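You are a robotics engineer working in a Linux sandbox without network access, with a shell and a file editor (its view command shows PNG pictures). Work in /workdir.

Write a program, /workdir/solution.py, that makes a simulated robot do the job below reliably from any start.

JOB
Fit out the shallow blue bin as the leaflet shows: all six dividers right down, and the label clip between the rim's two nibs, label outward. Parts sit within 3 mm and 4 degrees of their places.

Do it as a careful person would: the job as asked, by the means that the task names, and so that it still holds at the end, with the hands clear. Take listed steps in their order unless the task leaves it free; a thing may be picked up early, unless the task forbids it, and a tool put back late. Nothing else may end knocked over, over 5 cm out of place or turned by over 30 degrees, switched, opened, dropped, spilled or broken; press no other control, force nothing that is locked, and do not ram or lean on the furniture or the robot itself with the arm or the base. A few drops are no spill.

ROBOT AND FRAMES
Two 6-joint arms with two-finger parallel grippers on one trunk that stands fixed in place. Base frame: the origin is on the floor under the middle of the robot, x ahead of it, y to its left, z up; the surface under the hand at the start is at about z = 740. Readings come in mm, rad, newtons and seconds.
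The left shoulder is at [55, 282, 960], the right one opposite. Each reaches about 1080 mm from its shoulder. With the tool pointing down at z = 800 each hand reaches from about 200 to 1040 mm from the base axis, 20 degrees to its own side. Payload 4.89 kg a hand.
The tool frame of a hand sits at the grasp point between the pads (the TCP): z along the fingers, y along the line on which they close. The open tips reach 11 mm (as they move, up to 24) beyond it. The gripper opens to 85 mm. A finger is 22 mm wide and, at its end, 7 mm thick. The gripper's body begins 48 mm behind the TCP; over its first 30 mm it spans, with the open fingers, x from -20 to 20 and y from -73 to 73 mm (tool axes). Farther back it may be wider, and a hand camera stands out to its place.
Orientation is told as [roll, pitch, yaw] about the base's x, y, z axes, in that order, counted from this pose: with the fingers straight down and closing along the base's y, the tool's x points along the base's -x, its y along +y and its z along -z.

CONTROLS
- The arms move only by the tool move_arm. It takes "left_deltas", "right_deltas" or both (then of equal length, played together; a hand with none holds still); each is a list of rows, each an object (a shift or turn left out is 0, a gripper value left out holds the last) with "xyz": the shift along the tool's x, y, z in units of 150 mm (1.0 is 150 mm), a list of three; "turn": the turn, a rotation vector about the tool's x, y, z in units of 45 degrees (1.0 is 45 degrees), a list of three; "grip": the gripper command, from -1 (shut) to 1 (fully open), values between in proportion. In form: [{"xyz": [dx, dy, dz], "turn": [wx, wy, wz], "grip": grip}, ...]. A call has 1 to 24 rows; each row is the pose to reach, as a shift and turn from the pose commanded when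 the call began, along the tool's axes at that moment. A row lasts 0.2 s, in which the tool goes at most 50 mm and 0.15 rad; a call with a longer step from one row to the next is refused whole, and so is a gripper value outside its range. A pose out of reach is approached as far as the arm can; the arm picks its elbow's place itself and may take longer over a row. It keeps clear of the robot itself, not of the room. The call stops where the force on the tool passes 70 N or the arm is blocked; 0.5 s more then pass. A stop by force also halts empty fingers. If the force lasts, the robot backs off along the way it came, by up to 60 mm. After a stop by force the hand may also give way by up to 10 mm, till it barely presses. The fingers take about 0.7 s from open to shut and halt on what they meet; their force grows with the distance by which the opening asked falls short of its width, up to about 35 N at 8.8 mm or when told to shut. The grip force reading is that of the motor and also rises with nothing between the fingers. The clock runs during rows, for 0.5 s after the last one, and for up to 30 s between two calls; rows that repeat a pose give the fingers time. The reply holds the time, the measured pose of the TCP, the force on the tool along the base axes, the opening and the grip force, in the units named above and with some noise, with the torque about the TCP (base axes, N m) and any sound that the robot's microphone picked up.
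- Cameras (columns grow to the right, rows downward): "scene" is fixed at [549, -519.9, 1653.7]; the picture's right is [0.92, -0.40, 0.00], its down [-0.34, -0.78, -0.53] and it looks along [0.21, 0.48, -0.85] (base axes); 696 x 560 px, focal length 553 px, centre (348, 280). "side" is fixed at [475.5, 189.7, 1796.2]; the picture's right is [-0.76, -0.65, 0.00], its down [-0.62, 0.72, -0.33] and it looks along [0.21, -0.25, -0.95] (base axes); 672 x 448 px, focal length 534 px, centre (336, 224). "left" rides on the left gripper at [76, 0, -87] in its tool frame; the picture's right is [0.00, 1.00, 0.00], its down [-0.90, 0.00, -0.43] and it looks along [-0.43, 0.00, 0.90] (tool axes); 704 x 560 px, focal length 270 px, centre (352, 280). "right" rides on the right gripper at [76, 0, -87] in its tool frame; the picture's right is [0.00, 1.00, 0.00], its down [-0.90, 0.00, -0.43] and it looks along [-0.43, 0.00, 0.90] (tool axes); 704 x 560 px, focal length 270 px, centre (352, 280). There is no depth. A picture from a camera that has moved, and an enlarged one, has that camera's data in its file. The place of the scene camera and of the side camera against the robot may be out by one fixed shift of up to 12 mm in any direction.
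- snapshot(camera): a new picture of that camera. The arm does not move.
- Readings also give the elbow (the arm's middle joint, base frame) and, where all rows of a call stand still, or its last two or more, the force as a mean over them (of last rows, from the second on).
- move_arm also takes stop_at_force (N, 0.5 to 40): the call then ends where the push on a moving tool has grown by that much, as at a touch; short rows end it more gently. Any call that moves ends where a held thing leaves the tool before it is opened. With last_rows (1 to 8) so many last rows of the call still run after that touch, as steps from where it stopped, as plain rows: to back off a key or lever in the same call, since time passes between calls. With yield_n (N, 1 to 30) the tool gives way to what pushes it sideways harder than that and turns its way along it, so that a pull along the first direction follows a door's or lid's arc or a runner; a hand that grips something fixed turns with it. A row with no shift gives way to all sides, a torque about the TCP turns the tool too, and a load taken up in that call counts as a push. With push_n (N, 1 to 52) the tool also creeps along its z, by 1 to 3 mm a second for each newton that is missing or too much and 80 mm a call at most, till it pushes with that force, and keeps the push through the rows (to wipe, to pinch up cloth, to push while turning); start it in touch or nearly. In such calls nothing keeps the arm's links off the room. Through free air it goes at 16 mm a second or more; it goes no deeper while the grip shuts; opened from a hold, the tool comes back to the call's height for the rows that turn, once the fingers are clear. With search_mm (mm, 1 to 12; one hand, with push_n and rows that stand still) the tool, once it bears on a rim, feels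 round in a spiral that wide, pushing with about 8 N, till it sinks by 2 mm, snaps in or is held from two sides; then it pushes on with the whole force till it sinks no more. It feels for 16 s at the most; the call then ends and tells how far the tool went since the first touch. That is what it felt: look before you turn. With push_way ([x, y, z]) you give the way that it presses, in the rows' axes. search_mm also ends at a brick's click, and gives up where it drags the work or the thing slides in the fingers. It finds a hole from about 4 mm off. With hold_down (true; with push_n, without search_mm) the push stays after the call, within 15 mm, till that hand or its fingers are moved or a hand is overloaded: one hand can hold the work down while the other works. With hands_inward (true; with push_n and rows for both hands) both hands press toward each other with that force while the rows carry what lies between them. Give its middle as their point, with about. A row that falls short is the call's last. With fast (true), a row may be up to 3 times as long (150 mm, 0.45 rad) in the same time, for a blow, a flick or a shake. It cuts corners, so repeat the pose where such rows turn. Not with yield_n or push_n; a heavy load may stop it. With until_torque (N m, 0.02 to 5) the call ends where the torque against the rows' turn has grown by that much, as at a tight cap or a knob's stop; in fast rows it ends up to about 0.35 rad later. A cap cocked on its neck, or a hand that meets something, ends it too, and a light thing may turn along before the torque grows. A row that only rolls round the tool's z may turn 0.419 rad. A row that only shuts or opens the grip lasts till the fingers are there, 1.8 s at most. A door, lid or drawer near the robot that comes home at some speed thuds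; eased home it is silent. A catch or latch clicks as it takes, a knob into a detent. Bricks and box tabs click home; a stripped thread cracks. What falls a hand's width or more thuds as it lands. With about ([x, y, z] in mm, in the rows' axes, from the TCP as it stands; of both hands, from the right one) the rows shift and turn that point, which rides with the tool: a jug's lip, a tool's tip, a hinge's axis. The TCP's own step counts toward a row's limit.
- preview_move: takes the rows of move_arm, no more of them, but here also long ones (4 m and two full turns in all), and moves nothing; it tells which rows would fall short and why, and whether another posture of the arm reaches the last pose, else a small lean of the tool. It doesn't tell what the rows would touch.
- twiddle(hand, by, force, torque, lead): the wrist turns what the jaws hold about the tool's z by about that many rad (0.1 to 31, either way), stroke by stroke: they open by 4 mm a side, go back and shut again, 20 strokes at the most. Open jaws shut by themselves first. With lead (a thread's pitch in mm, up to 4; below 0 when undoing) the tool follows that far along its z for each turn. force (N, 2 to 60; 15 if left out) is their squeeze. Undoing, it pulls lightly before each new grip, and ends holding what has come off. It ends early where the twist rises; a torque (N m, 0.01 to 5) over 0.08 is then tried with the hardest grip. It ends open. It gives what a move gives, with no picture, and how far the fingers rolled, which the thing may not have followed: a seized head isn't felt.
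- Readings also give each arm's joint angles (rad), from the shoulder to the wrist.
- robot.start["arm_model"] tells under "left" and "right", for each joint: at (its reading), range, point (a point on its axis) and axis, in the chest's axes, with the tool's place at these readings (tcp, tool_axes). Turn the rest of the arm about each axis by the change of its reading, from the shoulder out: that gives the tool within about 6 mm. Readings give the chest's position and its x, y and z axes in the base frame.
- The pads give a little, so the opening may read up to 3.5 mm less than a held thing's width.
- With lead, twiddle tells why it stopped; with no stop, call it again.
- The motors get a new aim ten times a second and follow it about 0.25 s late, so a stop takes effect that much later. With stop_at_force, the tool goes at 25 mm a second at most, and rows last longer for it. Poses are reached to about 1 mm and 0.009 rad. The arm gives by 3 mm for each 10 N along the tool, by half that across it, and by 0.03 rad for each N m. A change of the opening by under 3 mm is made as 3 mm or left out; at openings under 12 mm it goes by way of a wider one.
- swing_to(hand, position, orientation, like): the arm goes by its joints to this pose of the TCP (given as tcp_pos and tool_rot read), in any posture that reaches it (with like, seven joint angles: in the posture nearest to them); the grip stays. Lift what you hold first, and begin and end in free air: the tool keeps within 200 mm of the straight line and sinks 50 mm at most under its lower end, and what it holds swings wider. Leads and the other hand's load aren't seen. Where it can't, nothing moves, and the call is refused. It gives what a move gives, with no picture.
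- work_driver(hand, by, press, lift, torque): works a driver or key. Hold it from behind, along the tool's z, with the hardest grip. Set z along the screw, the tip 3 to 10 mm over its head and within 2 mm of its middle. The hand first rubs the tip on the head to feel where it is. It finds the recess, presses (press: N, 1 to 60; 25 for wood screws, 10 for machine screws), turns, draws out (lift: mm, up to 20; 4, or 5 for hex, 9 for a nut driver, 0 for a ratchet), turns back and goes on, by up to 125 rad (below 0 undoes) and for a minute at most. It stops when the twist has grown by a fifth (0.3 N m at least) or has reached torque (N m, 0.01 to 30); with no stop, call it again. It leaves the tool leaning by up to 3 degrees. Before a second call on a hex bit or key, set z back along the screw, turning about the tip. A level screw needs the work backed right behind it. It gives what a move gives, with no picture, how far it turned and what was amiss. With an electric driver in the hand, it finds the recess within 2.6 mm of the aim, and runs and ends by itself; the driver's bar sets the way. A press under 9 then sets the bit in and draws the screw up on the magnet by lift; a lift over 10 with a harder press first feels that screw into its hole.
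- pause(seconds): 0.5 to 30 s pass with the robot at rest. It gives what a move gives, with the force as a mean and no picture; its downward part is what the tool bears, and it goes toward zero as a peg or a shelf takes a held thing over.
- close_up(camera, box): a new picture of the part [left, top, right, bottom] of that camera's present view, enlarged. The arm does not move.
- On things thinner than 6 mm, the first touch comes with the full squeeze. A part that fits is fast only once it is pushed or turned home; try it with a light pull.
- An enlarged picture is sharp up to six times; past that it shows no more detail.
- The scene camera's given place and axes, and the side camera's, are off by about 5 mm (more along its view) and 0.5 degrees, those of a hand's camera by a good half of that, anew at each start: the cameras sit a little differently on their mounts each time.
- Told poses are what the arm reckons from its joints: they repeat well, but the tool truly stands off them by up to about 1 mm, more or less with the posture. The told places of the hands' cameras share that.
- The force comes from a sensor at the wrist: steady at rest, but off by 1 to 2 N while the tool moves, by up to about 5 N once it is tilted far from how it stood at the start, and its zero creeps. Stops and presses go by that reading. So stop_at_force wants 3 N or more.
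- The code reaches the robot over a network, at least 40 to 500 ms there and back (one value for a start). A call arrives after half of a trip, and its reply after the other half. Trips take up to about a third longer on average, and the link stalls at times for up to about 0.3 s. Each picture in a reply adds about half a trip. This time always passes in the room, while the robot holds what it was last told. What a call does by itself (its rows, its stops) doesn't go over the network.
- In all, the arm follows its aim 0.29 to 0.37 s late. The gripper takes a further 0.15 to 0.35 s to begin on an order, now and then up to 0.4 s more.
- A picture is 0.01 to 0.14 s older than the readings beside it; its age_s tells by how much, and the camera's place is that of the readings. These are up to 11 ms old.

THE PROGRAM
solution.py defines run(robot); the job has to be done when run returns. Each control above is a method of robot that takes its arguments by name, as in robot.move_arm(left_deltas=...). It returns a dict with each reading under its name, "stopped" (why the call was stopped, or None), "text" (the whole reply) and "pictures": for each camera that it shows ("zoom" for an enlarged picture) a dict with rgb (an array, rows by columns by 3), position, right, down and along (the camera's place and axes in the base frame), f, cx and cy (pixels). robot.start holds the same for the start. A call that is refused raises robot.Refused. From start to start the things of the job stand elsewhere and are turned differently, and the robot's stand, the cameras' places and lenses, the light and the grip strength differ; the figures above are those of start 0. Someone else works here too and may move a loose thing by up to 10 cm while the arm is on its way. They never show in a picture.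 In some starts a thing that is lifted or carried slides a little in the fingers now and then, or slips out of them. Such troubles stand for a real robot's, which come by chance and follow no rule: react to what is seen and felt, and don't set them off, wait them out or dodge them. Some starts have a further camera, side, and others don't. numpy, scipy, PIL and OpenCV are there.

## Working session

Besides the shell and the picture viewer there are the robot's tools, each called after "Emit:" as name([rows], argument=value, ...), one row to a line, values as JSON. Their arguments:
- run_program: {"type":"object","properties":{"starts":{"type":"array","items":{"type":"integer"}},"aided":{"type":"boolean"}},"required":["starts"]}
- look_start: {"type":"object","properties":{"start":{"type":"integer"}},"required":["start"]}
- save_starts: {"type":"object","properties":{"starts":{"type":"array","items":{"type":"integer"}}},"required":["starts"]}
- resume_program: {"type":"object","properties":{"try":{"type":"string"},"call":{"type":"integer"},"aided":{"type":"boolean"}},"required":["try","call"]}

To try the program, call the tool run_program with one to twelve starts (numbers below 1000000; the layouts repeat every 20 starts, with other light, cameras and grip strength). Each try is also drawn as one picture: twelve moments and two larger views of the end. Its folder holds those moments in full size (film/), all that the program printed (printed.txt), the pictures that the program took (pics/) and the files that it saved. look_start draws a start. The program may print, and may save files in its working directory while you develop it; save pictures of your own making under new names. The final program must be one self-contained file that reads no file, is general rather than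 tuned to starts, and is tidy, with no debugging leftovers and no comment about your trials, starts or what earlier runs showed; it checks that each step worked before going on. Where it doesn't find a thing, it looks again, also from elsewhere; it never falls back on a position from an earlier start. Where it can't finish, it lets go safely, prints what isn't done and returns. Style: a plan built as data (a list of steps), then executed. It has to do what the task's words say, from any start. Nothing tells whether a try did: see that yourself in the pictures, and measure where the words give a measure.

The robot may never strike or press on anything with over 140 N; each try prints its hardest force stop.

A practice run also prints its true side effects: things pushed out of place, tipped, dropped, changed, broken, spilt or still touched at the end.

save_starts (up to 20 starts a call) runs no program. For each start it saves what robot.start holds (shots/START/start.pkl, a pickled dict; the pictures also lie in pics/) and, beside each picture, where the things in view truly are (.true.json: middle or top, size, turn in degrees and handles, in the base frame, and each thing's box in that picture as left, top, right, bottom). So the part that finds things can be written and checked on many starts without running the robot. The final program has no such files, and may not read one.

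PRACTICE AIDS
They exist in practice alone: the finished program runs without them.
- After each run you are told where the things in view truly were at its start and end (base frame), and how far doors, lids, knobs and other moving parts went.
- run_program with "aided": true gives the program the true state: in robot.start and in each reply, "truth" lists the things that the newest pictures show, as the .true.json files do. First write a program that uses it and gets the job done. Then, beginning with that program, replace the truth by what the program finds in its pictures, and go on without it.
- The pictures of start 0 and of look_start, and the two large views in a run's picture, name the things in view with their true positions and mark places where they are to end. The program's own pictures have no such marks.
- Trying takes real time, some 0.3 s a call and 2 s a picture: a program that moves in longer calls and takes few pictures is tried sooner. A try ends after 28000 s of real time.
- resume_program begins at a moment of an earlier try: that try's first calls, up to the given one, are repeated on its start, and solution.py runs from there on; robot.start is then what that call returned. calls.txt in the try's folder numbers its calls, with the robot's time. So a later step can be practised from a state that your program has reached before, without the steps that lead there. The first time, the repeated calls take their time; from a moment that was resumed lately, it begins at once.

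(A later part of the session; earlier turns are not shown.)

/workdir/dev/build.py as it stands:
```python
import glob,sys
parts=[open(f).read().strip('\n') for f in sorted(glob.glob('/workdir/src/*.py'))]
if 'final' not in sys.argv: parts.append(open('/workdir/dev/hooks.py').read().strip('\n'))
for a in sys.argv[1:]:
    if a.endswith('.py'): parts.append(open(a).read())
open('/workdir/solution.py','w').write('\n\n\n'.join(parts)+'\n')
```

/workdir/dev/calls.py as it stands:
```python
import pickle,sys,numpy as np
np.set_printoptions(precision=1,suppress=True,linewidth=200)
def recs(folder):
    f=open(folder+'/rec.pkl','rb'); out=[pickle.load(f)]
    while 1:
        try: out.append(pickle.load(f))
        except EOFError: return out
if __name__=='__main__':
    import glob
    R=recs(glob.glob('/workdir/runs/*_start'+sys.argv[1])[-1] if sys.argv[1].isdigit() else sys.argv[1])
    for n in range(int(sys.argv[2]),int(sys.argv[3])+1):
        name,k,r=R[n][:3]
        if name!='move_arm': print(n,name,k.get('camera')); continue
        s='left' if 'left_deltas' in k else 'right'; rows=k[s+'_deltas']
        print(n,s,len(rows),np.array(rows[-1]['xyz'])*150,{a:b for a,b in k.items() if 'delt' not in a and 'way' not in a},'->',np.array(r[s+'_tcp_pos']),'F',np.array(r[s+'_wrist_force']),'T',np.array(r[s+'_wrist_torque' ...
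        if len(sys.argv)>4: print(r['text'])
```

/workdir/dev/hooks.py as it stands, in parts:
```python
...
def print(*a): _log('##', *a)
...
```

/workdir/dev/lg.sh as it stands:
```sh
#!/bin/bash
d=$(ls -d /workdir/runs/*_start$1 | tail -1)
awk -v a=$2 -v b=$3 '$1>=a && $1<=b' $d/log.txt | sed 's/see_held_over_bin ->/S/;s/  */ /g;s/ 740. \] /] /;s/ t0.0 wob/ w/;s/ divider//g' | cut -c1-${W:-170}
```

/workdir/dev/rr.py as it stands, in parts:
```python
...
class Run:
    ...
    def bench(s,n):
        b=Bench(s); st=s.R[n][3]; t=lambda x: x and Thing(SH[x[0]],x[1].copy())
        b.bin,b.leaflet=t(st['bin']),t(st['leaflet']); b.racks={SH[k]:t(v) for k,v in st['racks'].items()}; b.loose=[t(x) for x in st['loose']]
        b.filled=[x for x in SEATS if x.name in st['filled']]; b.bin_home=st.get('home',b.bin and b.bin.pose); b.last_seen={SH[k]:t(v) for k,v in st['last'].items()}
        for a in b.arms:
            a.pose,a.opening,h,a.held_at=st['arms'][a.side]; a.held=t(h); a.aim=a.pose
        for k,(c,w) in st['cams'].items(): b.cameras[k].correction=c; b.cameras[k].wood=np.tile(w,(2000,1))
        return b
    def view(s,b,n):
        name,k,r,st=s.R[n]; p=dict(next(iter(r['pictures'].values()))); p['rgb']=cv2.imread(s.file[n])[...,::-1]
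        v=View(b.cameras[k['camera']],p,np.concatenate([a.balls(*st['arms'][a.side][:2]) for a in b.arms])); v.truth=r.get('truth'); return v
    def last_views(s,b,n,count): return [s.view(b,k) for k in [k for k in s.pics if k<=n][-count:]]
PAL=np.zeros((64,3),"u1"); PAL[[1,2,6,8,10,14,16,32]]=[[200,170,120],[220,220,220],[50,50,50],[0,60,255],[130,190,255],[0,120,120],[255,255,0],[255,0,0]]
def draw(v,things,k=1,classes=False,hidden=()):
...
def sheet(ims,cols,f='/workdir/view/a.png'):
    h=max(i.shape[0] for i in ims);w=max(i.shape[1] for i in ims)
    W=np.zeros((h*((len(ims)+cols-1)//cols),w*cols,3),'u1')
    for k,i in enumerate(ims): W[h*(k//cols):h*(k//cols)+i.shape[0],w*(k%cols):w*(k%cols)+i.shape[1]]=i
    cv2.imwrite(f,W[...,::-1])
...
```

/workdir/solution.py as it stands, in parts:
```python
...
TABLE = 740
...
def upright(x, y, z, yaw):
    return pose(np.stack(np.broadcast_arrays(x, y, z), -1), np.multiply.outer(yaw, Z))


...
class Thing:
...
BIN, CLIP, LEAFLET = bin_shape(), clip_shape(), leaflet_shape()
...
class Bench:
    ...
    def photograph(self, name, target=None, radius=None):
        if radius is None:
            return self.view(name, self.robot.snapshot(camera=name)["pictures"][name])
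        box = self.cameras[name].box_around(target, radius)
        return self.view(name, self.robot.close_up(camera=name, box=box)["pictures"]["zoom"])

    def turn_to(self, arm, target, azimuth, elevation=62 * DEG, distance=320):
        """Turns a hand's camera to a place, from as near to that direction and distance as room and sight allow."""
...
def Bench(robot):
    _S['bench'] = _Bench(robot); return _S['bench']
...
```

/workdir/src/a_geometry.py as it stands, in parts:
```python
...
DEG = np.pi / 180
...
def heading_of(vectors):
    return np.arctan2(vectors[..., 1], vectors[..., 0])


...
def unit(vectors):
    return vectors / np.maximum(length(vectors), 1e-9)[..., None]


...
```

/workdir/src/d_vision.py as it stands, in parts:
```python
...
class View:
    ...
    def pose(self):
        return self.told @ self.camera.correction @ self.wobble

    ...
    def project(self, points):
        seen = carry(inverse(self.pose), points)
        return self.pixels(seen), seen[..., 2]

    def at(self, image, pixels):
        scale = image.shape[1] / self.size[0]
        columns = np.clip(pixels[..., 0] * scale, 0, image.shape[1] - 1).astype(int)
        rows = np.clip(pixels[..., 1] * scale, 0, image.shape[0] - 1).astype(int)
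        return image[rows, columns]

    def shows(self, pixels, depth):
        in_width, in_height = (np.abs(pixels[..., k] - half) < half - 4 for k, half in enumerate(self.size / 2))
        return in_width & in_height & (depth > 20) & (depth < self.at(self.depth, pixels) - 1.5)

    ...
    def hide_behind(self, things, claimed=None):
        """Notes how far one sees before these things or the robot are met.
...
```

Emit:
run_program(starts=[164,165,166,167,168,169,170,171,172,173,174,175])

```text
start 164: the program ran to its end; ended at 524 s after 285 calls; force stops 0; side effects: none; picture: runs/020_start164/film.png
truly, at the start (base frame, mm): shallow kitting bin middle [908.0, 114.0, 778.0], turned -179.0 degrees; long divider middle [830.0, 429.0, 770.0], turned 10.0 degrees; long divider middle [882.0, 285.0, 770.0], turned 9.0 degrees; short divider middle [860.0, -125.0, 774.0], turned 0.0 degrees; short divider middle [860.0, -175.0, 774.0], turned 0.0 degrees; short divider middle [860.0, -225.0, 774.0], turned 0.0 degrees; short divider middle [860.0, -275.0, 774.0], turned 0.0 degrees; label clip middle [740.0, 607.0, 756.0], turned -77.0 degrees
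truly, at the end (base frame, mm): shallow kitting bin middle [908.0, 111.0, 778.0], turned 179.0 degrees; long divider middle [908.0, 80.0, 774.0], turned -1.0 degrees; long divider middle [909.0, 142.0, 774.0], turned -1.0 degrees; short divider middle [994.0, 110.0, 774.0], turned 89.0 degrees; short divider middle [937.0, 111.0, 774.0], turned 89.0 degrees; short divider middle [880.0, 111.0, 774.0], turned 89.0 degrees; short divider middle [823.0, 112.0, 774.0], turned 89.0 degrees; label clip middle [910.0, 207.0, 799.0], turned 179.0 degrees

start 165: the program ran to its end; ended at 800 s after 352 calls; force stops 0; side effects: none; picture: runs/020_start165/film.png
truly, at the start (base frame, mm): shallow kitting bin middle [750.0, 25.0, 778.0], turned -81.0 degrees; long divider middle [803.0, 333.0, 770.0], turned 3.0 degrees; long divider middle [810.0, 242.0, 774.0], turned 0.0 degrees; short divider middle [810.0, -225.0, 774.0], turned 0.0 degrees; short divider middle [810.0, -275.0, 774.0], turned 0.0 degrees; short divider middle [810.0, -325.0, 774.0], turned 0.0 degrees; short divider middle [810.0, -375.0, 774.0], turned 0.0 degrees; label clip middle [779.0, 425.0, 756.0], turned -5.0 degrees
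truly, at the end (base frame, mm): shallow kitting bin middle [750.0, 27.0, 778.0], turned -81.0 degrees; long divider middle [780.0, 32.0, 774.0], turned -81.0 degrees; long divider middle [719.0, 22.0, 774.0], turned -81.0 degrees; short divider middle [736.0, 111.0, 774.0], turned 9.0 degrees; short divider middle [793.0, -148.0, 747.0], turned 9.0 degrees; short divider middle [745.0, 55.0, 774.0], turned 9.0 degrees; short divider middle [754.0, -1.0, 774.0], turned 9.0 degrees; label clip middle [779.0, 425.0, 756.0], turned -5.0 degrees

start 166: the program ran to its end; ended at 620 s after 284 calls; force stops 0; side effects: none; picture: runs/020_start166/film.png
truly, at the start (base frame, mm): shallow kitting bin middle [873.0, 84.0, 778.0], turned -143.0 degrees; long divider middle [860.0, 398.0, 774.0], turned 0.0 degrees; long divider middle [928.0, 286.0, 741.0], turned 18.0 degrees; short divider middle [860.0, -125.0, 774.0], turned 0.0 degrees; short divider middle [860.0, -175.0, 774.0], turned 0.0 degrees; short divider middle [860.0, -225.0, 774.0], turned 0.0 degrees; short divider middle [860.0, -275.0, 774.0], turned 0.0 degrees; label clip middle [827.0, 485.0, 756.0], turned -81.0 degrees
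truly, at the end (base frame, mm): shallow kitting bin middle [874.0, 82.0, 778.0], turned -142.0 degrees; long divider middle [855.0, 106.0, 774.0], turned 38.0 degrees; long divider middle [893.0, 57.0, 774.0], turned 38.0 degrees; short divider middle [941.0, 135.0, 774.0], turned -52.0 degrees; short divider middle [896.0, 100.0, 774.0], turned -52.0 degrees; short divider middle [851.0, 64.0, 774.0], turned -52.0 degrees; short divider middle [807.0, 29.0, 774.0], turned -52.0 degrees; label clip middle [816.0, 158.0, 799.0], turned -142.0 degrees

start 167: the program ran to its end; ended at 516 s after 256 calls; force stops 0; side effects: none; picture: runs/020_start167/film.png
truly, at the start (base frame, mm): shallow kitting bin middle [702.0, 75.0, 778.0], turned 12.0 degrees; long divider middle [788.0, 378.0, 770.0], turned -5.0 degrees; long divider middle [742.0, 234.0, 770.0], turned 2.0 degrees; short divider middle [710.0, -175.0, 774.0], turned 0.0 degrees; short divider middle [710.0, -225.0, 774.0], turned 0.0 degrees; short divider middle [710.0, -275.0, 774.0], turned 0.0 degrees; short divider middle [710.0, -325.0, 774.0], turned 0.0 degrees; label clip middle [598.0, 463.0, 756.0], turned -21.0 degrees
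truly, at the end (base frame, mm): shallow kitting bin middle [702.0, 75.0, 778.0], turned 12.0 degrees; long divider middle [696.0, 105.0, 774.0], turned 12.0 degrees; long divider middle [709.0, 44.0, 774.0], turned 12.0 degrees; short divider middle [619.0, 57.0, 774.0], turned -78.0 degrees; short divider middle [674.0, 69.0, 774.0], turned -78.0 degrees; short divider middle [731.0, 81.0, 774.0], turned -78.0 degrees; short divider middle [786.0, 93.0, 774.0], turned 102.0 degrees; label clip middle [722.0, -20.0, 799.0], turned 12.0 degrees

start 168: the program ran to its end; ended at 477 s after 223 calls; force stops 0; side effects: none; picture: runs/020_start168/film.png
truly, at the start (base frame, mm): shallow kitting bin middle [642.0, -40.0, 778.0], turned -27.0 degrees; long divider middle [674.0, 270.0, 770.0], turned 0.0 degrees; long divider middle [739.0, 170.0, 770.0], turned 10.0 degrees; short divider middle [660.0, -275.0, 774.0], turned 0.0 degrees; short divider middle [660.0, -325.0, 774.0], turned 0.0 degrees; short divider middle [660.0, -375.0, 774.0], turned 0.0 degrees; short divider middle [660.0, -425.0, 774.0], turned 0.0 degrees; label clip middle [525.0, 181.0, 756.0], turned -18.0 degrees; leaflet middle [958.0, -160.0, 873.0], turned -93.0 degrees
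truly, at the end (base frame, mm): shallow kitting bin middle [643.0, -41.0, 778.0], turned -27.0 degrees; long divider middle [628.0, -68.0, 774.0], turned -27.0 degrees; long divider middle [657.0, -13.0, 774.0], turned -27.0 degrees; short divider middle [567.0, -2.0, 774.0], turned 63.0 degrees; short divider middle [617.0, -28.0, 774.0], turned 63.0 degrees; short divider middle [668.0, -54.0, 774.0], turned 63.0 degrees; short divider middle [719.0, -80.0, 774.0], turned 63.0 degrees; label clip middle [599.0, -127.0, 799.0], turned -27.0 degrees

start 169: the program ran to its end; ended at 538 s after 228 calls; force stops 0; side effects: none; picture: runs/020_start169/film.png
truly, at the start (base frame, mm): shallow kitting bin middle [708.0, 66.0, 778.0], turned -18.0 degrees; long divider middle [710.0, 348.0, 774.0], turned 0.0 degrees; long divider middle [712.0, 246.0, 770.0], turned 1.0 degrees; short divider middle [710.0, -175.0, 774.0], turned 0.0 degrees; short divider middle [710.0, -225.0, 774.0], turned 0.0 degrees; short divider middle [710.0, -275.0, 774.0], turned 0.0 degrees; short divider middle [710.0, -325.0, 774.0], turned 0.0 degrees; label clip middle [551.0, 296.0, 756.0], turned 99.0 degrees
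truly, at the end (base frame, mm): shallow kitting bin middle [708.0, 66.0, 778.0], turned -18.0 degrees; long divider middle [717.0, 95.0, 774.0], turned -18.0 degrees; long divider middle [699.0, 36.0, 774.0], turned -18.0 degrees; short divider middle [627.0, 92.0, 774.0], turned 72.0 degrees; short divider middle [681.0, 75.0, 774.0], turned 72.0 degrees; short divider middle [735.0, 57.0, 774.0], turned 72.0 degrees; short divider middle [789.0, 40.0, 774.0], turned 72.0 degrees; label clip middle [679.0, -26.0, 799.0], turned -18.0 degrees

start 170: the program ran to its end; ended at 483 s after 232 calls; force stops 0; side effects: none; picture: runs/020_start170/film.png
truly, at the start (base frame, mm): shallow kitting bin middle [808.0, 21.0, 778.0], turned 115.0 degrees; long divider middle [760.0, 298.0, 774.0], turned 0.0 degrees; long divider middle [773.0, 219.0, 770.0], turned 0.0 degrees; short divider middle [760.0, -225.0, 774.0], turned 0.0 degrees; short divider middle [760.0, -275.0, 774.0], turned 0.0 degrees; short divider middle [760.0, -325.0, 774.0], turned 0.0 degrees; short divider middle [760.0, -375.0, 774.0], turned 0.0 degrees; label clip middle [732.0, 364.0, 756.0], turned -145.0 degrees
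truly, at the end (base frame, mm): shallow kitting bin middle [808.0, 22.0, 778.0], turned 115.0 degrees; long divider middle [837.0, 35.0, 774.0], turned -65.0 degrees; long divider middle [781.0, 8.0, 774.0], turned -65.0 degrees; short divider middle [845.0, -55.0, 774.0], turned 25.0 degrees; short divider middle [821.0, -4.0, 774.0], turned 25.0 degrees; short divider middle [796.0, 47.0, 774.0], turned 25.0 degrees; short divider middle [772.0, 99.0, 774.0], turned 25.0 degrees; label clip middle [896.0, 63.0, 799.0], turned 115.0 degrees

start 171: the program ran to its end; ended at 547 s after 228 calls; force stops 0; side effects: none; picture: runs/020_start171/film.png
truly, at the start (base frame, mm): shallow kitting bin middle [847.0, 144.0, 778.0], turned 121.0 degrees; long divider middle [796.0, 482.0, 770.0], turned -9.0 degrees; long divider middle [810.0, 392.0, 774.0], turned 0.0 degrees; short divider middle [810.0, -75.0, 774.0], turned 0.0 degrees; short divider middle [810.0, -125.0, 774.0], turned 0.0 degrees; short divider middle [810.0, -175.0, 774.0], turned 0.0 degrees; short divider middle [810.0, -225.0, 774.0], turned 0.0 degrees; label clip middle [877.0, 581.0, 756.0], turned -180.0 degrees
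truly, at the end (base frame, mm): shallow kitting bin middle [848.0, 145.0, 778.0], turned 122.0 degrees; long divider middle [822.0, 129.0, 774.0], turned -58.0 degrees; long divider middle [874.0, 161.0, 774.0], turned -58.0 degrees; short divider middle [893.0, 72.0, 774.0], turned 31.0 degrees; short divider middle [863.0, 121.0, 774.0], turned 32.0 degrees; short divider middle [833.0, 170.0, 774.0], turned 32.0 degrees; short divider middle [803.0, 218.0, 774.0], turned 32.0 degrees; label clip middle [930.0, 195.0, 799.0], turned 121.0 degrees

start 172: the program ran to its end; ended at 565 s after 268 calls; force stops 0; side effects: none; picture: runs/020_start172/film.png
truly, at the start (base frame, mm): shallow kitting bin middle [892.0, 115.0, 778.0], turned -96.0 degrees; long divider middle [860.0, 398.0, 774.0], turned 0.0 degrees; long divider middle [840.0, 294.0, 770.0], turned -1.0 degrees; short divider middle [860.0, -125.0, 774.0], turned 0.0 degrees; short divider middle [860.0, -175.0, 774.0], turned 0.0 degrees; short divider middle [860.0, -225.0, 774.0], turned 0.0 degrees; short divider middle [860.0, -275.0, 774.0], turned 0.0 degrees; label clip middle [812.0, 548.0, 756.0], turned -48.0 degrees
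truly, at the end (base frame, mm): shallow kitting bin middle [892.0, 114.0, 778.0], turned -96.0 degrees; long divider middle [861.0, 117.0, 774.0], turned 84.0 degrees; long divider middle [923.0, 110.0, 774.0], turned -96.0 degrees; short divider middle [902.0, 198.0, 774.0], turned -6.0 degrees; short divider middle [895.0, 142.0, 774.0], turned -6.0 degrees; short divider middle [889.0, 85.0, 774.0], turned -6.0 degrees; short divider middle [883.0, 28.0, 774.0], turned -6.0 degrees; label clip middle [797.0, 123.0, 799.0], turned -97.0 degrees

start 173: the program ran to its end; ended at 544 s after 284 calls; force stops 0; side effects: none; picture: runs/020_start173/film.png
truly, at the start (base frame, mm): shallow kitting bin middle [815.0, 34.0, 778.0], turned 162.0 degrees; long divider middle [926.0, 325.0, 770.0], turned -13.0 degrees; long divider middle [814.0, 212.0, 770.0], turned 4.0 degrees; short divider middle [810.0, -225.0, 774.0], turned 0.0 degrees; short divider middle [810.0, -275.0, 774.0], turned 0.0 degrees; short divider middle [810.0, -325.0, 774.0], turned 0.0 degrees; short divider middle [810.0, -375.0, 774.0], turned 0.0 degrees; label clip middle [805.0, 464.0, 756.0], turned -111.0 degrees
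truly, at the end (base frame, mm): shallow kitting bin middle [815.0, 35.0, 778.0], turned 162.0 degrees; long divider middle [805.0, 5.0, 774.0], turned -18.0 degrees; long divider middle [824.0, 64.0, 774.0], turned -18.0 degrees; short divider middle [896.0, 8.0, 774.0], turned -108.0 degrees; short divider middle [842.0, 26.0, 774.0], turned -108.0 degrees; short divider middle [787.0, 44.0, 774.0], turned 72.0 degrees; short divider middle [734.0, 61.0, 774.0], turned 72.0 degrees; label clip middle [844.0, 126.0, 799.0], turned 162.0 degrees

start 174: the program ran to its end; ended at 514 s after 260 calls; force stops 0; side effects: none; picture: runs/020_start174/film.png
truly, at the start (base frame, mm): shallow kitting bin middle [713.0, -22.0, 778.0], turned 106.0 degrees; long divider middle [766.0, 248.0, 774.0], turned 0.0 degrees; long divider middle [747.0, 170.0, 770.0], turned 1.0 degrees; short divider middle [760.0, -275.0, 774.0], turned 0.0 degrees; short divider middle [760.0, -325.0, 774.0], turned 0.0 degrees; short divider middle [760.0, -375.0, 774.0], turned 0.0 degrees; short divider middle [760.0, -425.0, 774.0], turned 0.0 degrees; label clip middle [672.0, 316.0, 756.0], turned 84.0 degrees
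truly, at the end (base frame, mm): shallow kitting bin middle [714.0, -24.0, 778.0], turned 106.0 degrees; long divider middle [744.0, -15.0, 774.0], turned -74.0 degrees; long divider middle [684.0, -32.0, 774.0], turned -74.0 degrees; short divider middle [738.0, -106.0, 774.0], turned 16.0 degrees; short divider middle [722.0, -51.0, 774.0], turned 16.0 degrees; short divider middle [706.0, 4.0, 774.0], turned 16.0 degrees; short divider middle [690.0, 59.0, 774.0], turned 16.0 degrees; label clip middle [807.0, 3.0, 799.0], turned 106.0 degrees

start 175: the program ran to its end; ended at 499 s after 245 calls; force stops 0; side effects: none; picture: runs/020_start175/film.png
truly, at the start (base frame, mm): shallow kitting bin middle [656.0, 122.0, 778.0], turned 46.0 degrees; long divider middle [631.0, 356.0, 770.0], turned -7.0 degrees; long divider middle [660.0, 392.0, 774.0], turned 0.0 degrees; short divider middle [660.0, -75.0, 774.0], turned 0.0 degrees; short divider middle [660.0, -125.0, 774.0], turned 0.0 degrees; short divider middle [660.0, -175.0, 774.0], turned 0.0 degrees; short divider middle [660.0, -225.0, 774.0], turned 0.0 degrees; label clip middle [558.0, 521.0, 756.0], turned 27.0 degrees; leaflet middle [975.0, 276.0, 873.0], turned -99.0 degrees
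truly, at the end (base frame, mm): shallow kitting bin middle [640.0, 122.0, 778.0], turned 35.0 degrees; long divider middle [623.0, 147.0, 774.0], turned 35.0 degrees; long divider middle [658.0, 96.0, 774.0], turned 35.0 degrees; short divider middle [571.0, 73.0, 774.0], turned -55.0 degrees; short divider middle [618.0, 105.0, 774.0], turned -55.0 degrees; short divider middle [664.0, 138.0, 774.0], turned -55.0 degrees; short divider middle [711.0, 171.0, 774.0], turned -55.0 degrees; label clip middle [695.0, 43.0, 799.0], turned 35.0 degrees
```

```bash
cd /workdir && for f in runs/020*/log.txt; do echo == $f | cut -c9-21; grep -E "##|CRASH|REFUSED" $f | grep -v "is fitted out" | cut -c1-110 | head -4; done; W=150 dev/lg.sh 165 165 360 | grep -v " S \[" | grep -v find_parts | head -60
```

```text
020_start164/
 67 ## fit long divider 1: the long divider did not enter its place
193 ## fit short divider 3: the short divider did not enter its place
020_start165/
 73 ## fit long divider 1: the long divider did not enter its place
146 ## fit short divider 2: the short divider slipped out of the fingers
351 ## fit short divider 4: no short divider is to be found
352 ## Not done: fit short divider 4; fit label clip; put the bin back where it stood; check the fitted bin
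020_start166/
110 ## fit long divider 2: the long divider did not go right down
020_start167/
176 ## fit short divider 4: the short divider slipped out of the fingers
020_start168/
020_start169/
020_start170/
020_start171/
020_start172/
020_start173/
167 ## fit short divider 3: the short divider did not enter its place
181 ## fit short divider 3: the short divider did not enter its place
234 ## fit label clip: the label clip slipped out of the fingers
020_start174/
105 ## fit long divider 2: the long divider did not enter its place
020_start175/
173 has_pivoted -> False rel [-28.3 -0.1 86.6] y89.7 t0.3 0.82/0.95
174 > right [746.3 52.8 795.7] F [0.2 0.3 1.2] the force on the tool change
175 > right [746.5 52.9 795.6] F [-3.3 -1.7 14.9] push 
176 release short[746.5 52.9 774.7] y8.6 t0.3
178 grasp_thing (short[ 810.3 -374.2 774. ] y-0.2 t0.0, right, G([ 0. 0. 22.2] z[0.0, 0.0, -1.0] w3 o23 c-0.03))
183 take_hold -> opening 3.2 off [-0.3 -1. 0.1]
184 line_up (right, short 3, [28.4 0. 34. ] y90.0 t0.0)
199 has_pivoted -> False rel [27.8 -0.3 87.3] y90.0 t0.3 0.86/0.89
200 > right [754.1 -0.8 801.1] F [ 0.6 -0.5 1.6] the force on the tool change
201 > right [754.3 -0.7 801. ] F [-3.1 -2.3 15.9] push 
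202 release short[755.1 -0.8 773.5] y8.8 t0.2
211 find_dividers -> () 
218 find_dividers -> () 
225 find_dividers -> () 0.34/0.00
232 find_dividers -> () 
239 find_standing -> bin[750.2 26.6] y-81.3 t0.0 0.71/0.92 0.71/0.92
239 find_dividers -> () 
245 find_dividers -> () 
251 find_dividers -> () 
257 find_dividers -> () 
263 find_dividers -> () 0.47/0.56
270 find_dividers -> () 0.76/0.90
277 find_standing -> bin[750.7 27.3] y98.7 t0.0 0.68/0.86 0.68/0.86
277 find_dividers -> () 
284 find_dividers -> () 
291 find_dividers -> () 
298 find_dividers -> () 0.24/0.00
305 find_dividers -> () 0.00/0.00
311 find_dividers -> () 0.85/0.93
318 find_dividers -> () 
324 find_dividers -> () 
330 find_dividers -> () 
336 find_dividers -> () 0.52/0.65
343 find_standing -> bin[749.7 26.5] y98.7 t0.0 0.71/0.90 0.71/0.90
343 find_dividers -> () 
351 find_standing -> bin[750.9 26.7] y-81.3 t0.0 0.70/0.89 0.70/0.89
351 find_dividers -> () 
351 ## fit short 4: no short is to be found
352 ## Not done: fit short 4; fit label clip; put the bin back where it stood; check the fitted bin
352 cpu 66 s, 378 MB
```

```bash
cd /workdir && W=200 dev/lg.sh 165 138 158; cd dev && python - <<'EOF'
from rr import *
R=Run(165); ims=[]
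for n in (152,211):
    n=[k for k in R.pics if k<=n+1][-1]; b=R.bench(n); views=R.last_views(b,n,3); ims+=[draw(v,[],0.7) for v in views]
ims+=[draw(v,[],0.7,True) for v in views]
sheet(ims,3)
EOF
```

```text
139 grasp_thing (short[ 810.5 -274.8 776.7] y179.9 t0.2, right, G([ 0. 0. 22.2] z[-0.0, 0.0, -1.0] w3 o23 c-0.03))
144 take_hold -> opening 2.9 off [ 0.7 -0.2 -0.3]
145 line_up (right, short 2, [-28.4 0. 34. ] y-90.0 t0.0)
146 > right [773.9 -89.5 913.6] F [0.3 0. 0. ] the held thing left the tool
146 ## fit short 2: the short slipped out of the fingers
146 find_parts (short)
153 find_standing -> bin[750.4 25.5] y-81.2 t0.0 0.68/0.95 0.68/0.95
153 find_dividers -> () 0.29/1.00
153 find_standing -> short[ 812.7 -299.3] y0.8 t0.0 0.52/1.00
153 grasp_thing (short[ 810.6 -324.6 774. ] y-0.1 t0.0, right, G([ 0. 0. 22.2] z[0.0, 0.0, -1.0] w3 o23 c-0.03))
158 take_hold -> opening 3.2 off [-0.4 -0.5 0.5]
```

View /workdir/view/a.png

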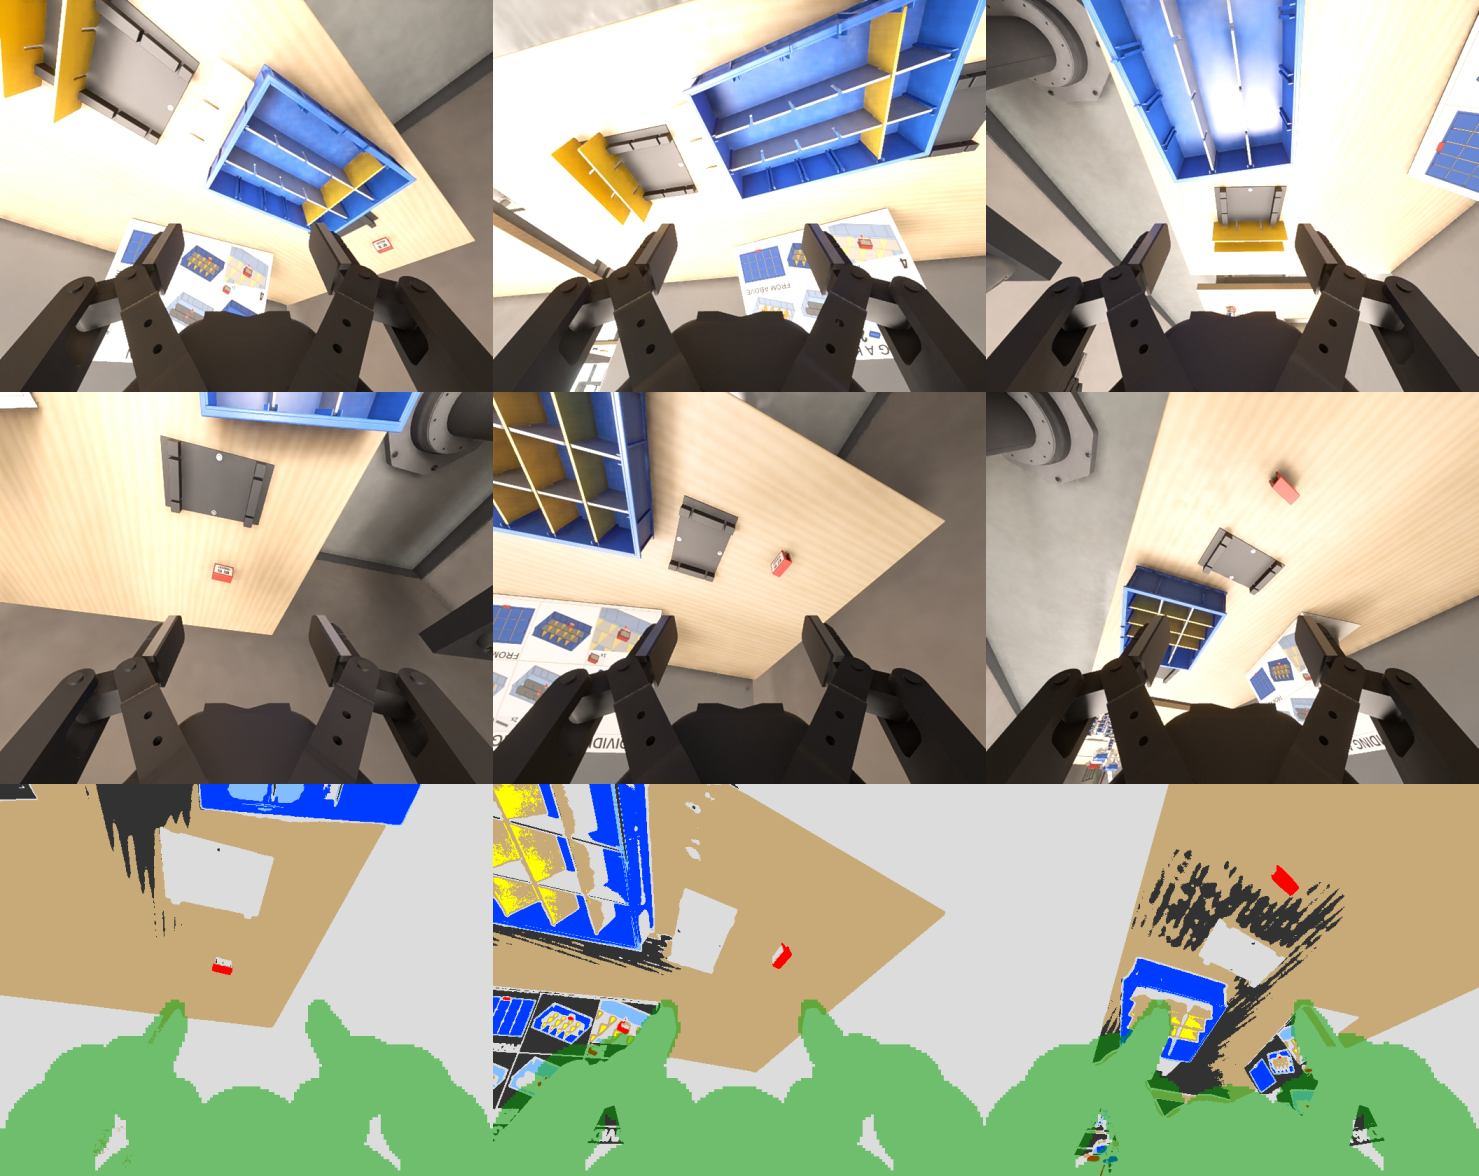

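```bash
cd /workdir/dev && cat > w1.py <<'EOF'
from rr import *
R=Run(165); ims=[]; P=np.array([[793,-148,747.]])
for n in [k for k in R.pics if 211<k<=352]:
    b=R.bench(n); v=R.view(b,n); v.hide_behind([b.bin]); px,d=v.project(P)
    if not v.shows(px,d)[0] or d[0]>480: continue
    k=d[0]/v.focus*0.9; M=np.array([[k,0,110-k*px[0,0]],[0,k,110-k*px[0,1]]])
    im=np.vstack([cv2.warpAffine(x,M,(220,220),flags=cv2.INTER_CUBIC if i==0 else 0) for i,x in enumerate((v.rgb,PAL[v.classes]))]); e=v.pose[:3,3]-P[0]
    cv2.putText(im,f"{n}{R.R[n][1]['camera'][0]} az{heading_of(e)/DEG:.0f} el{np.arcsin(unit(e)[2])/DEG:.0f}",(2,14),0,.5,(255,0,0)); ims.append(im); print(n,v.at(v.rgb,px)[0],end='; ')
sheet(ims[:16],8)
EOF
python w1.py
```

```text
221 [255 255 237]; 223 [255 255 255]; 225 [255 255 237]; 228 [255 254 250]; 230 [255 254 251]; 232 [255 255 234]; 249 [255 255 240]; 261 [254 255 206]; 263 [255 255 223]; 273 [255 255 255]; 275 [255 255 230]; 294 [255 255 237]; 296 [253 253 254]; 298 [254 253 233]; 301 [255 255 247]; 303 [254 255 248]; 305 [255 255 241]; 307 [255 255 247]; 322 [255 255 255]; 334 [255 255 227]; 336 [255 254 214]; 347 [255 255 247]; 349 [255 255 246]; 
```

View /workdir/view/a.png

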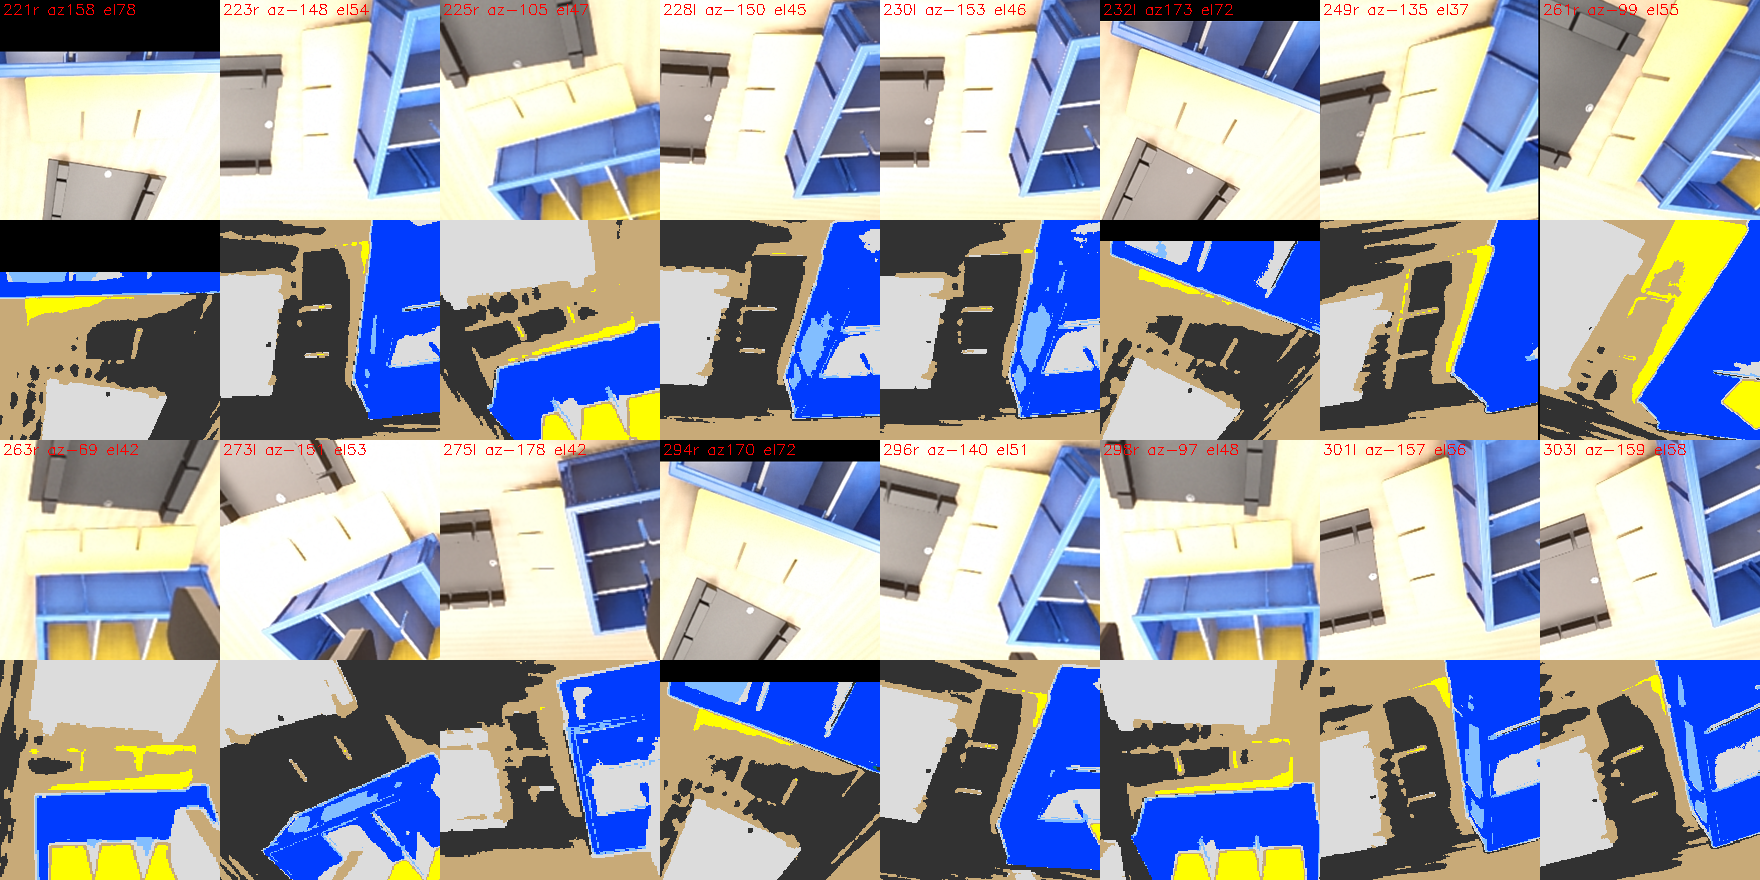

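```bash
cd /workdir && cp solution.py /tmp/sol_keep.py && cat > /tmp/probe.py <<'EOF'
def run(robot):
    bench = Bench(robot)
    bench.bin = Thing(BIN, upright(750, 27, TABLE, -81 * DEG))
    bench.leaflet = Thing(LEAFLET, upright(1050, 100, TABLE, 0))
    arm = bench.arms[1]; spot = np.array([793, -148, 760.]); ims = []
    for az in (-100, 180):
        bench.turn_to(arm, spot, az * DEG)
        for radius in (None, 220, 170, 110):
            v = bench.photograph(arm.side, spot, radius); ims.append(v.rgb); print(az, radius, v.at(v.rgb, v.project(np.array([[793, -148, 747.], [930, -200, 740]]))[0]).tolist(), v.rgb.mean())
    for name in bench.cameras:
        if name in ('scene', 'side'):
            for radius in (None, 170): ims.append(bench.photograph(name, spot, radius).rgb)
    ims = [cv2.resize(i, (380, 300), interpolation=cv2.INTER_AREA) for i in ims]; ims += [0 * ims[0]] * (12 - len(ims))
    cv2.imwrite('probe.png', np.vstack([np.hstack(ims[k:k + 4]) for k in (0, 4, 8)])[..., ::-1])
EOF
python dev/build.py final /tmp/probe.py; cd dev; python -c "
from rr import *
print(Run(165).bench(204).leaflet)"
```

```text
leaflet [1081.9   24.6  740. ] yaw 14.1 tilt 0.0
```

Emit:
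resume_program(try="020_start165", call=211)

```text
start 165: the program crashed; ended at 453 s after 0 calls; force stops 0; side effects: none; picture: runs/021_start165/film.png
truly, at the start (base frame, mm): shallow kitting bin middle [750.0, 25.0, 778.0], turned -81.0 degrees; long divider middle [803.0, 333.0, 770.0], turned 3.0 degrees; long divider middle [810.0, 242.0, 774.0], turned 0.0 degrees; short divider middle [810.0, -225.0, 774.0], turned 0.0 degrees; short divider middle [810.0, -275.0, 774.0], turned 0.0 degrees; short divider middle [810.0, -325.0, 774.0], turned 0.0 degrees; short divider middle [810.0, -375.0, 774.0], turned 0.0 degrees; label clip middle [779.0, 425.0, 756.0], turned -5.0 degrees
truly, at the end (base frame, mm): shallow kitting bin middle [750.0, 27.0, 778.0], turned -81.0 degrees; long divider middle [780.0, 32.0, 774.0], turned -81.0 degrees; long divider middle [719.0, 22.0, 774.0], turned -81.0 degrees; short divider middle [736.0, 111.0, 774.0], turned 9.0 degrees; short divider middle [793.0, -148.0, 747.0], turned 9.0 degrees; short divider middle [745.0, 55.0, 774.0], turned 9.0 degrees; short divider middle [754.0, -1.0, 774.0], turned 9.0 degrees; label clip middle [779.0, 425.0, 756.0], turned -5.0 degrees
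Traceback (most recent call last):
  File "solution.py", line 2005, in run
    bench.turn_to(arm, spot, az * DEG)
    ~~~~~~~~~~~~~^^^^^^^^^^^^^^^^^^^^^
  File "solution.py", line 1283, in turn_to
    @ pose(-self.cameras[arm.side].mount[:3, 3]))
            ~~~~~~~~~~~~^^^^^^^^^^
KeyError: 'right'
```

```bash
cd /workdir && ls runs/020_start165/pics/000_*.png; sed -i 's/^    bench = Bench(robot)/    for name in ("left", "right", "scene", "side"):\n        with suppress(robot.Refused): robot.start["pictures"][name] = robot.snapshot(camera=name)["pictures"][name]\n    bench = Bench(robot)/; s/upright(1050, 100, TABLE, 0)/upright(1082, 25, TABLE, 14 * DEG)/' /tmp/probe.py && python dev/build.py final /tmp/probe.py
```

```text
runs/020_start165/pics/000_left.png
runs/020_start165/pics/000_right.png
runs/020_start165/pics/000_scene.png
runs/020_start165/pics/000_side.png
```

Emit:
resume_program(try="020_start165", call=211)

```text
start 165: the program ran to its end; ended at 469 s after 18 calls; force stops 0; side effects: none; picture: runs/022_start165/film.png
truly, at the start (base frame, mm): shallow kitting bin middle [750.0, 25.0, 778.0], turned -81.0 degrees; long divider middle [803.0, 333.0, 770.0], turned 3.0 degrees; long divider middle [810.0, 242.0, 774.0], turned 0.0 degrees; short divider middle [810.0, -225.0, 774.0], turned 0.0 degrees; short divider middle [810.0, -275.0, 774.0], turned 0.0 degrees; short divider middle [810.0, -325.0, 774.0], turned 0.0 degrees; short divider middle [810.0, -375.0, 774.0], turned 0.0 degrees; label clip middle [779.0, 425.0, 756.0], turned -5.0 degrees
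truly, at the end (base frame, mm): shallow kitting bin middle [750.0, 27.0, 778.0], turned -81.0 degrees; long divider middle [780.0, 32.0, 774.0], turned -81.0 degrees; long divider middle [719.0, 22.0, 774.0], turned -81.0 degrees; short divider middle [736.0, 111.0, 774.0], turned 9.0 degrees; short divider middle [793.0, -148.0, 747.0], turned 9.0 degrees; short divider middle [745.0, 55.0, 774.0], turned 9.0 degrees; short divider middle [754.0, -1.0, 774.0], turned 9.0 degrees; label clip middle [779.0, 425.0, 756.0], turned -5.0 degrees
-100 None [[255, 254, 252], [255, 255, 255]] 160.38987926136363
-100 220 [[255, 255, 144], [255, 254, 208]] 169.00822257169912
-100 170 [[253, 253, 129], [255, 235, 192]] 165.63150618912337
-100 110 [[254, 253, 131], [255, 236, 195]] 166.14629075351732
180 None [[254, 254, 255], [255, 255, 255]] 175.5586681547619
180 220 [[255, 253, 167], [254, 236, 193]] 169.7005960836039
180 170 [[255, 255, 163], [255, 234, 189]] 166.01872632575757
180 110 [[255, 255, 163], [255, 227, 185]] 159.56409124729439
```

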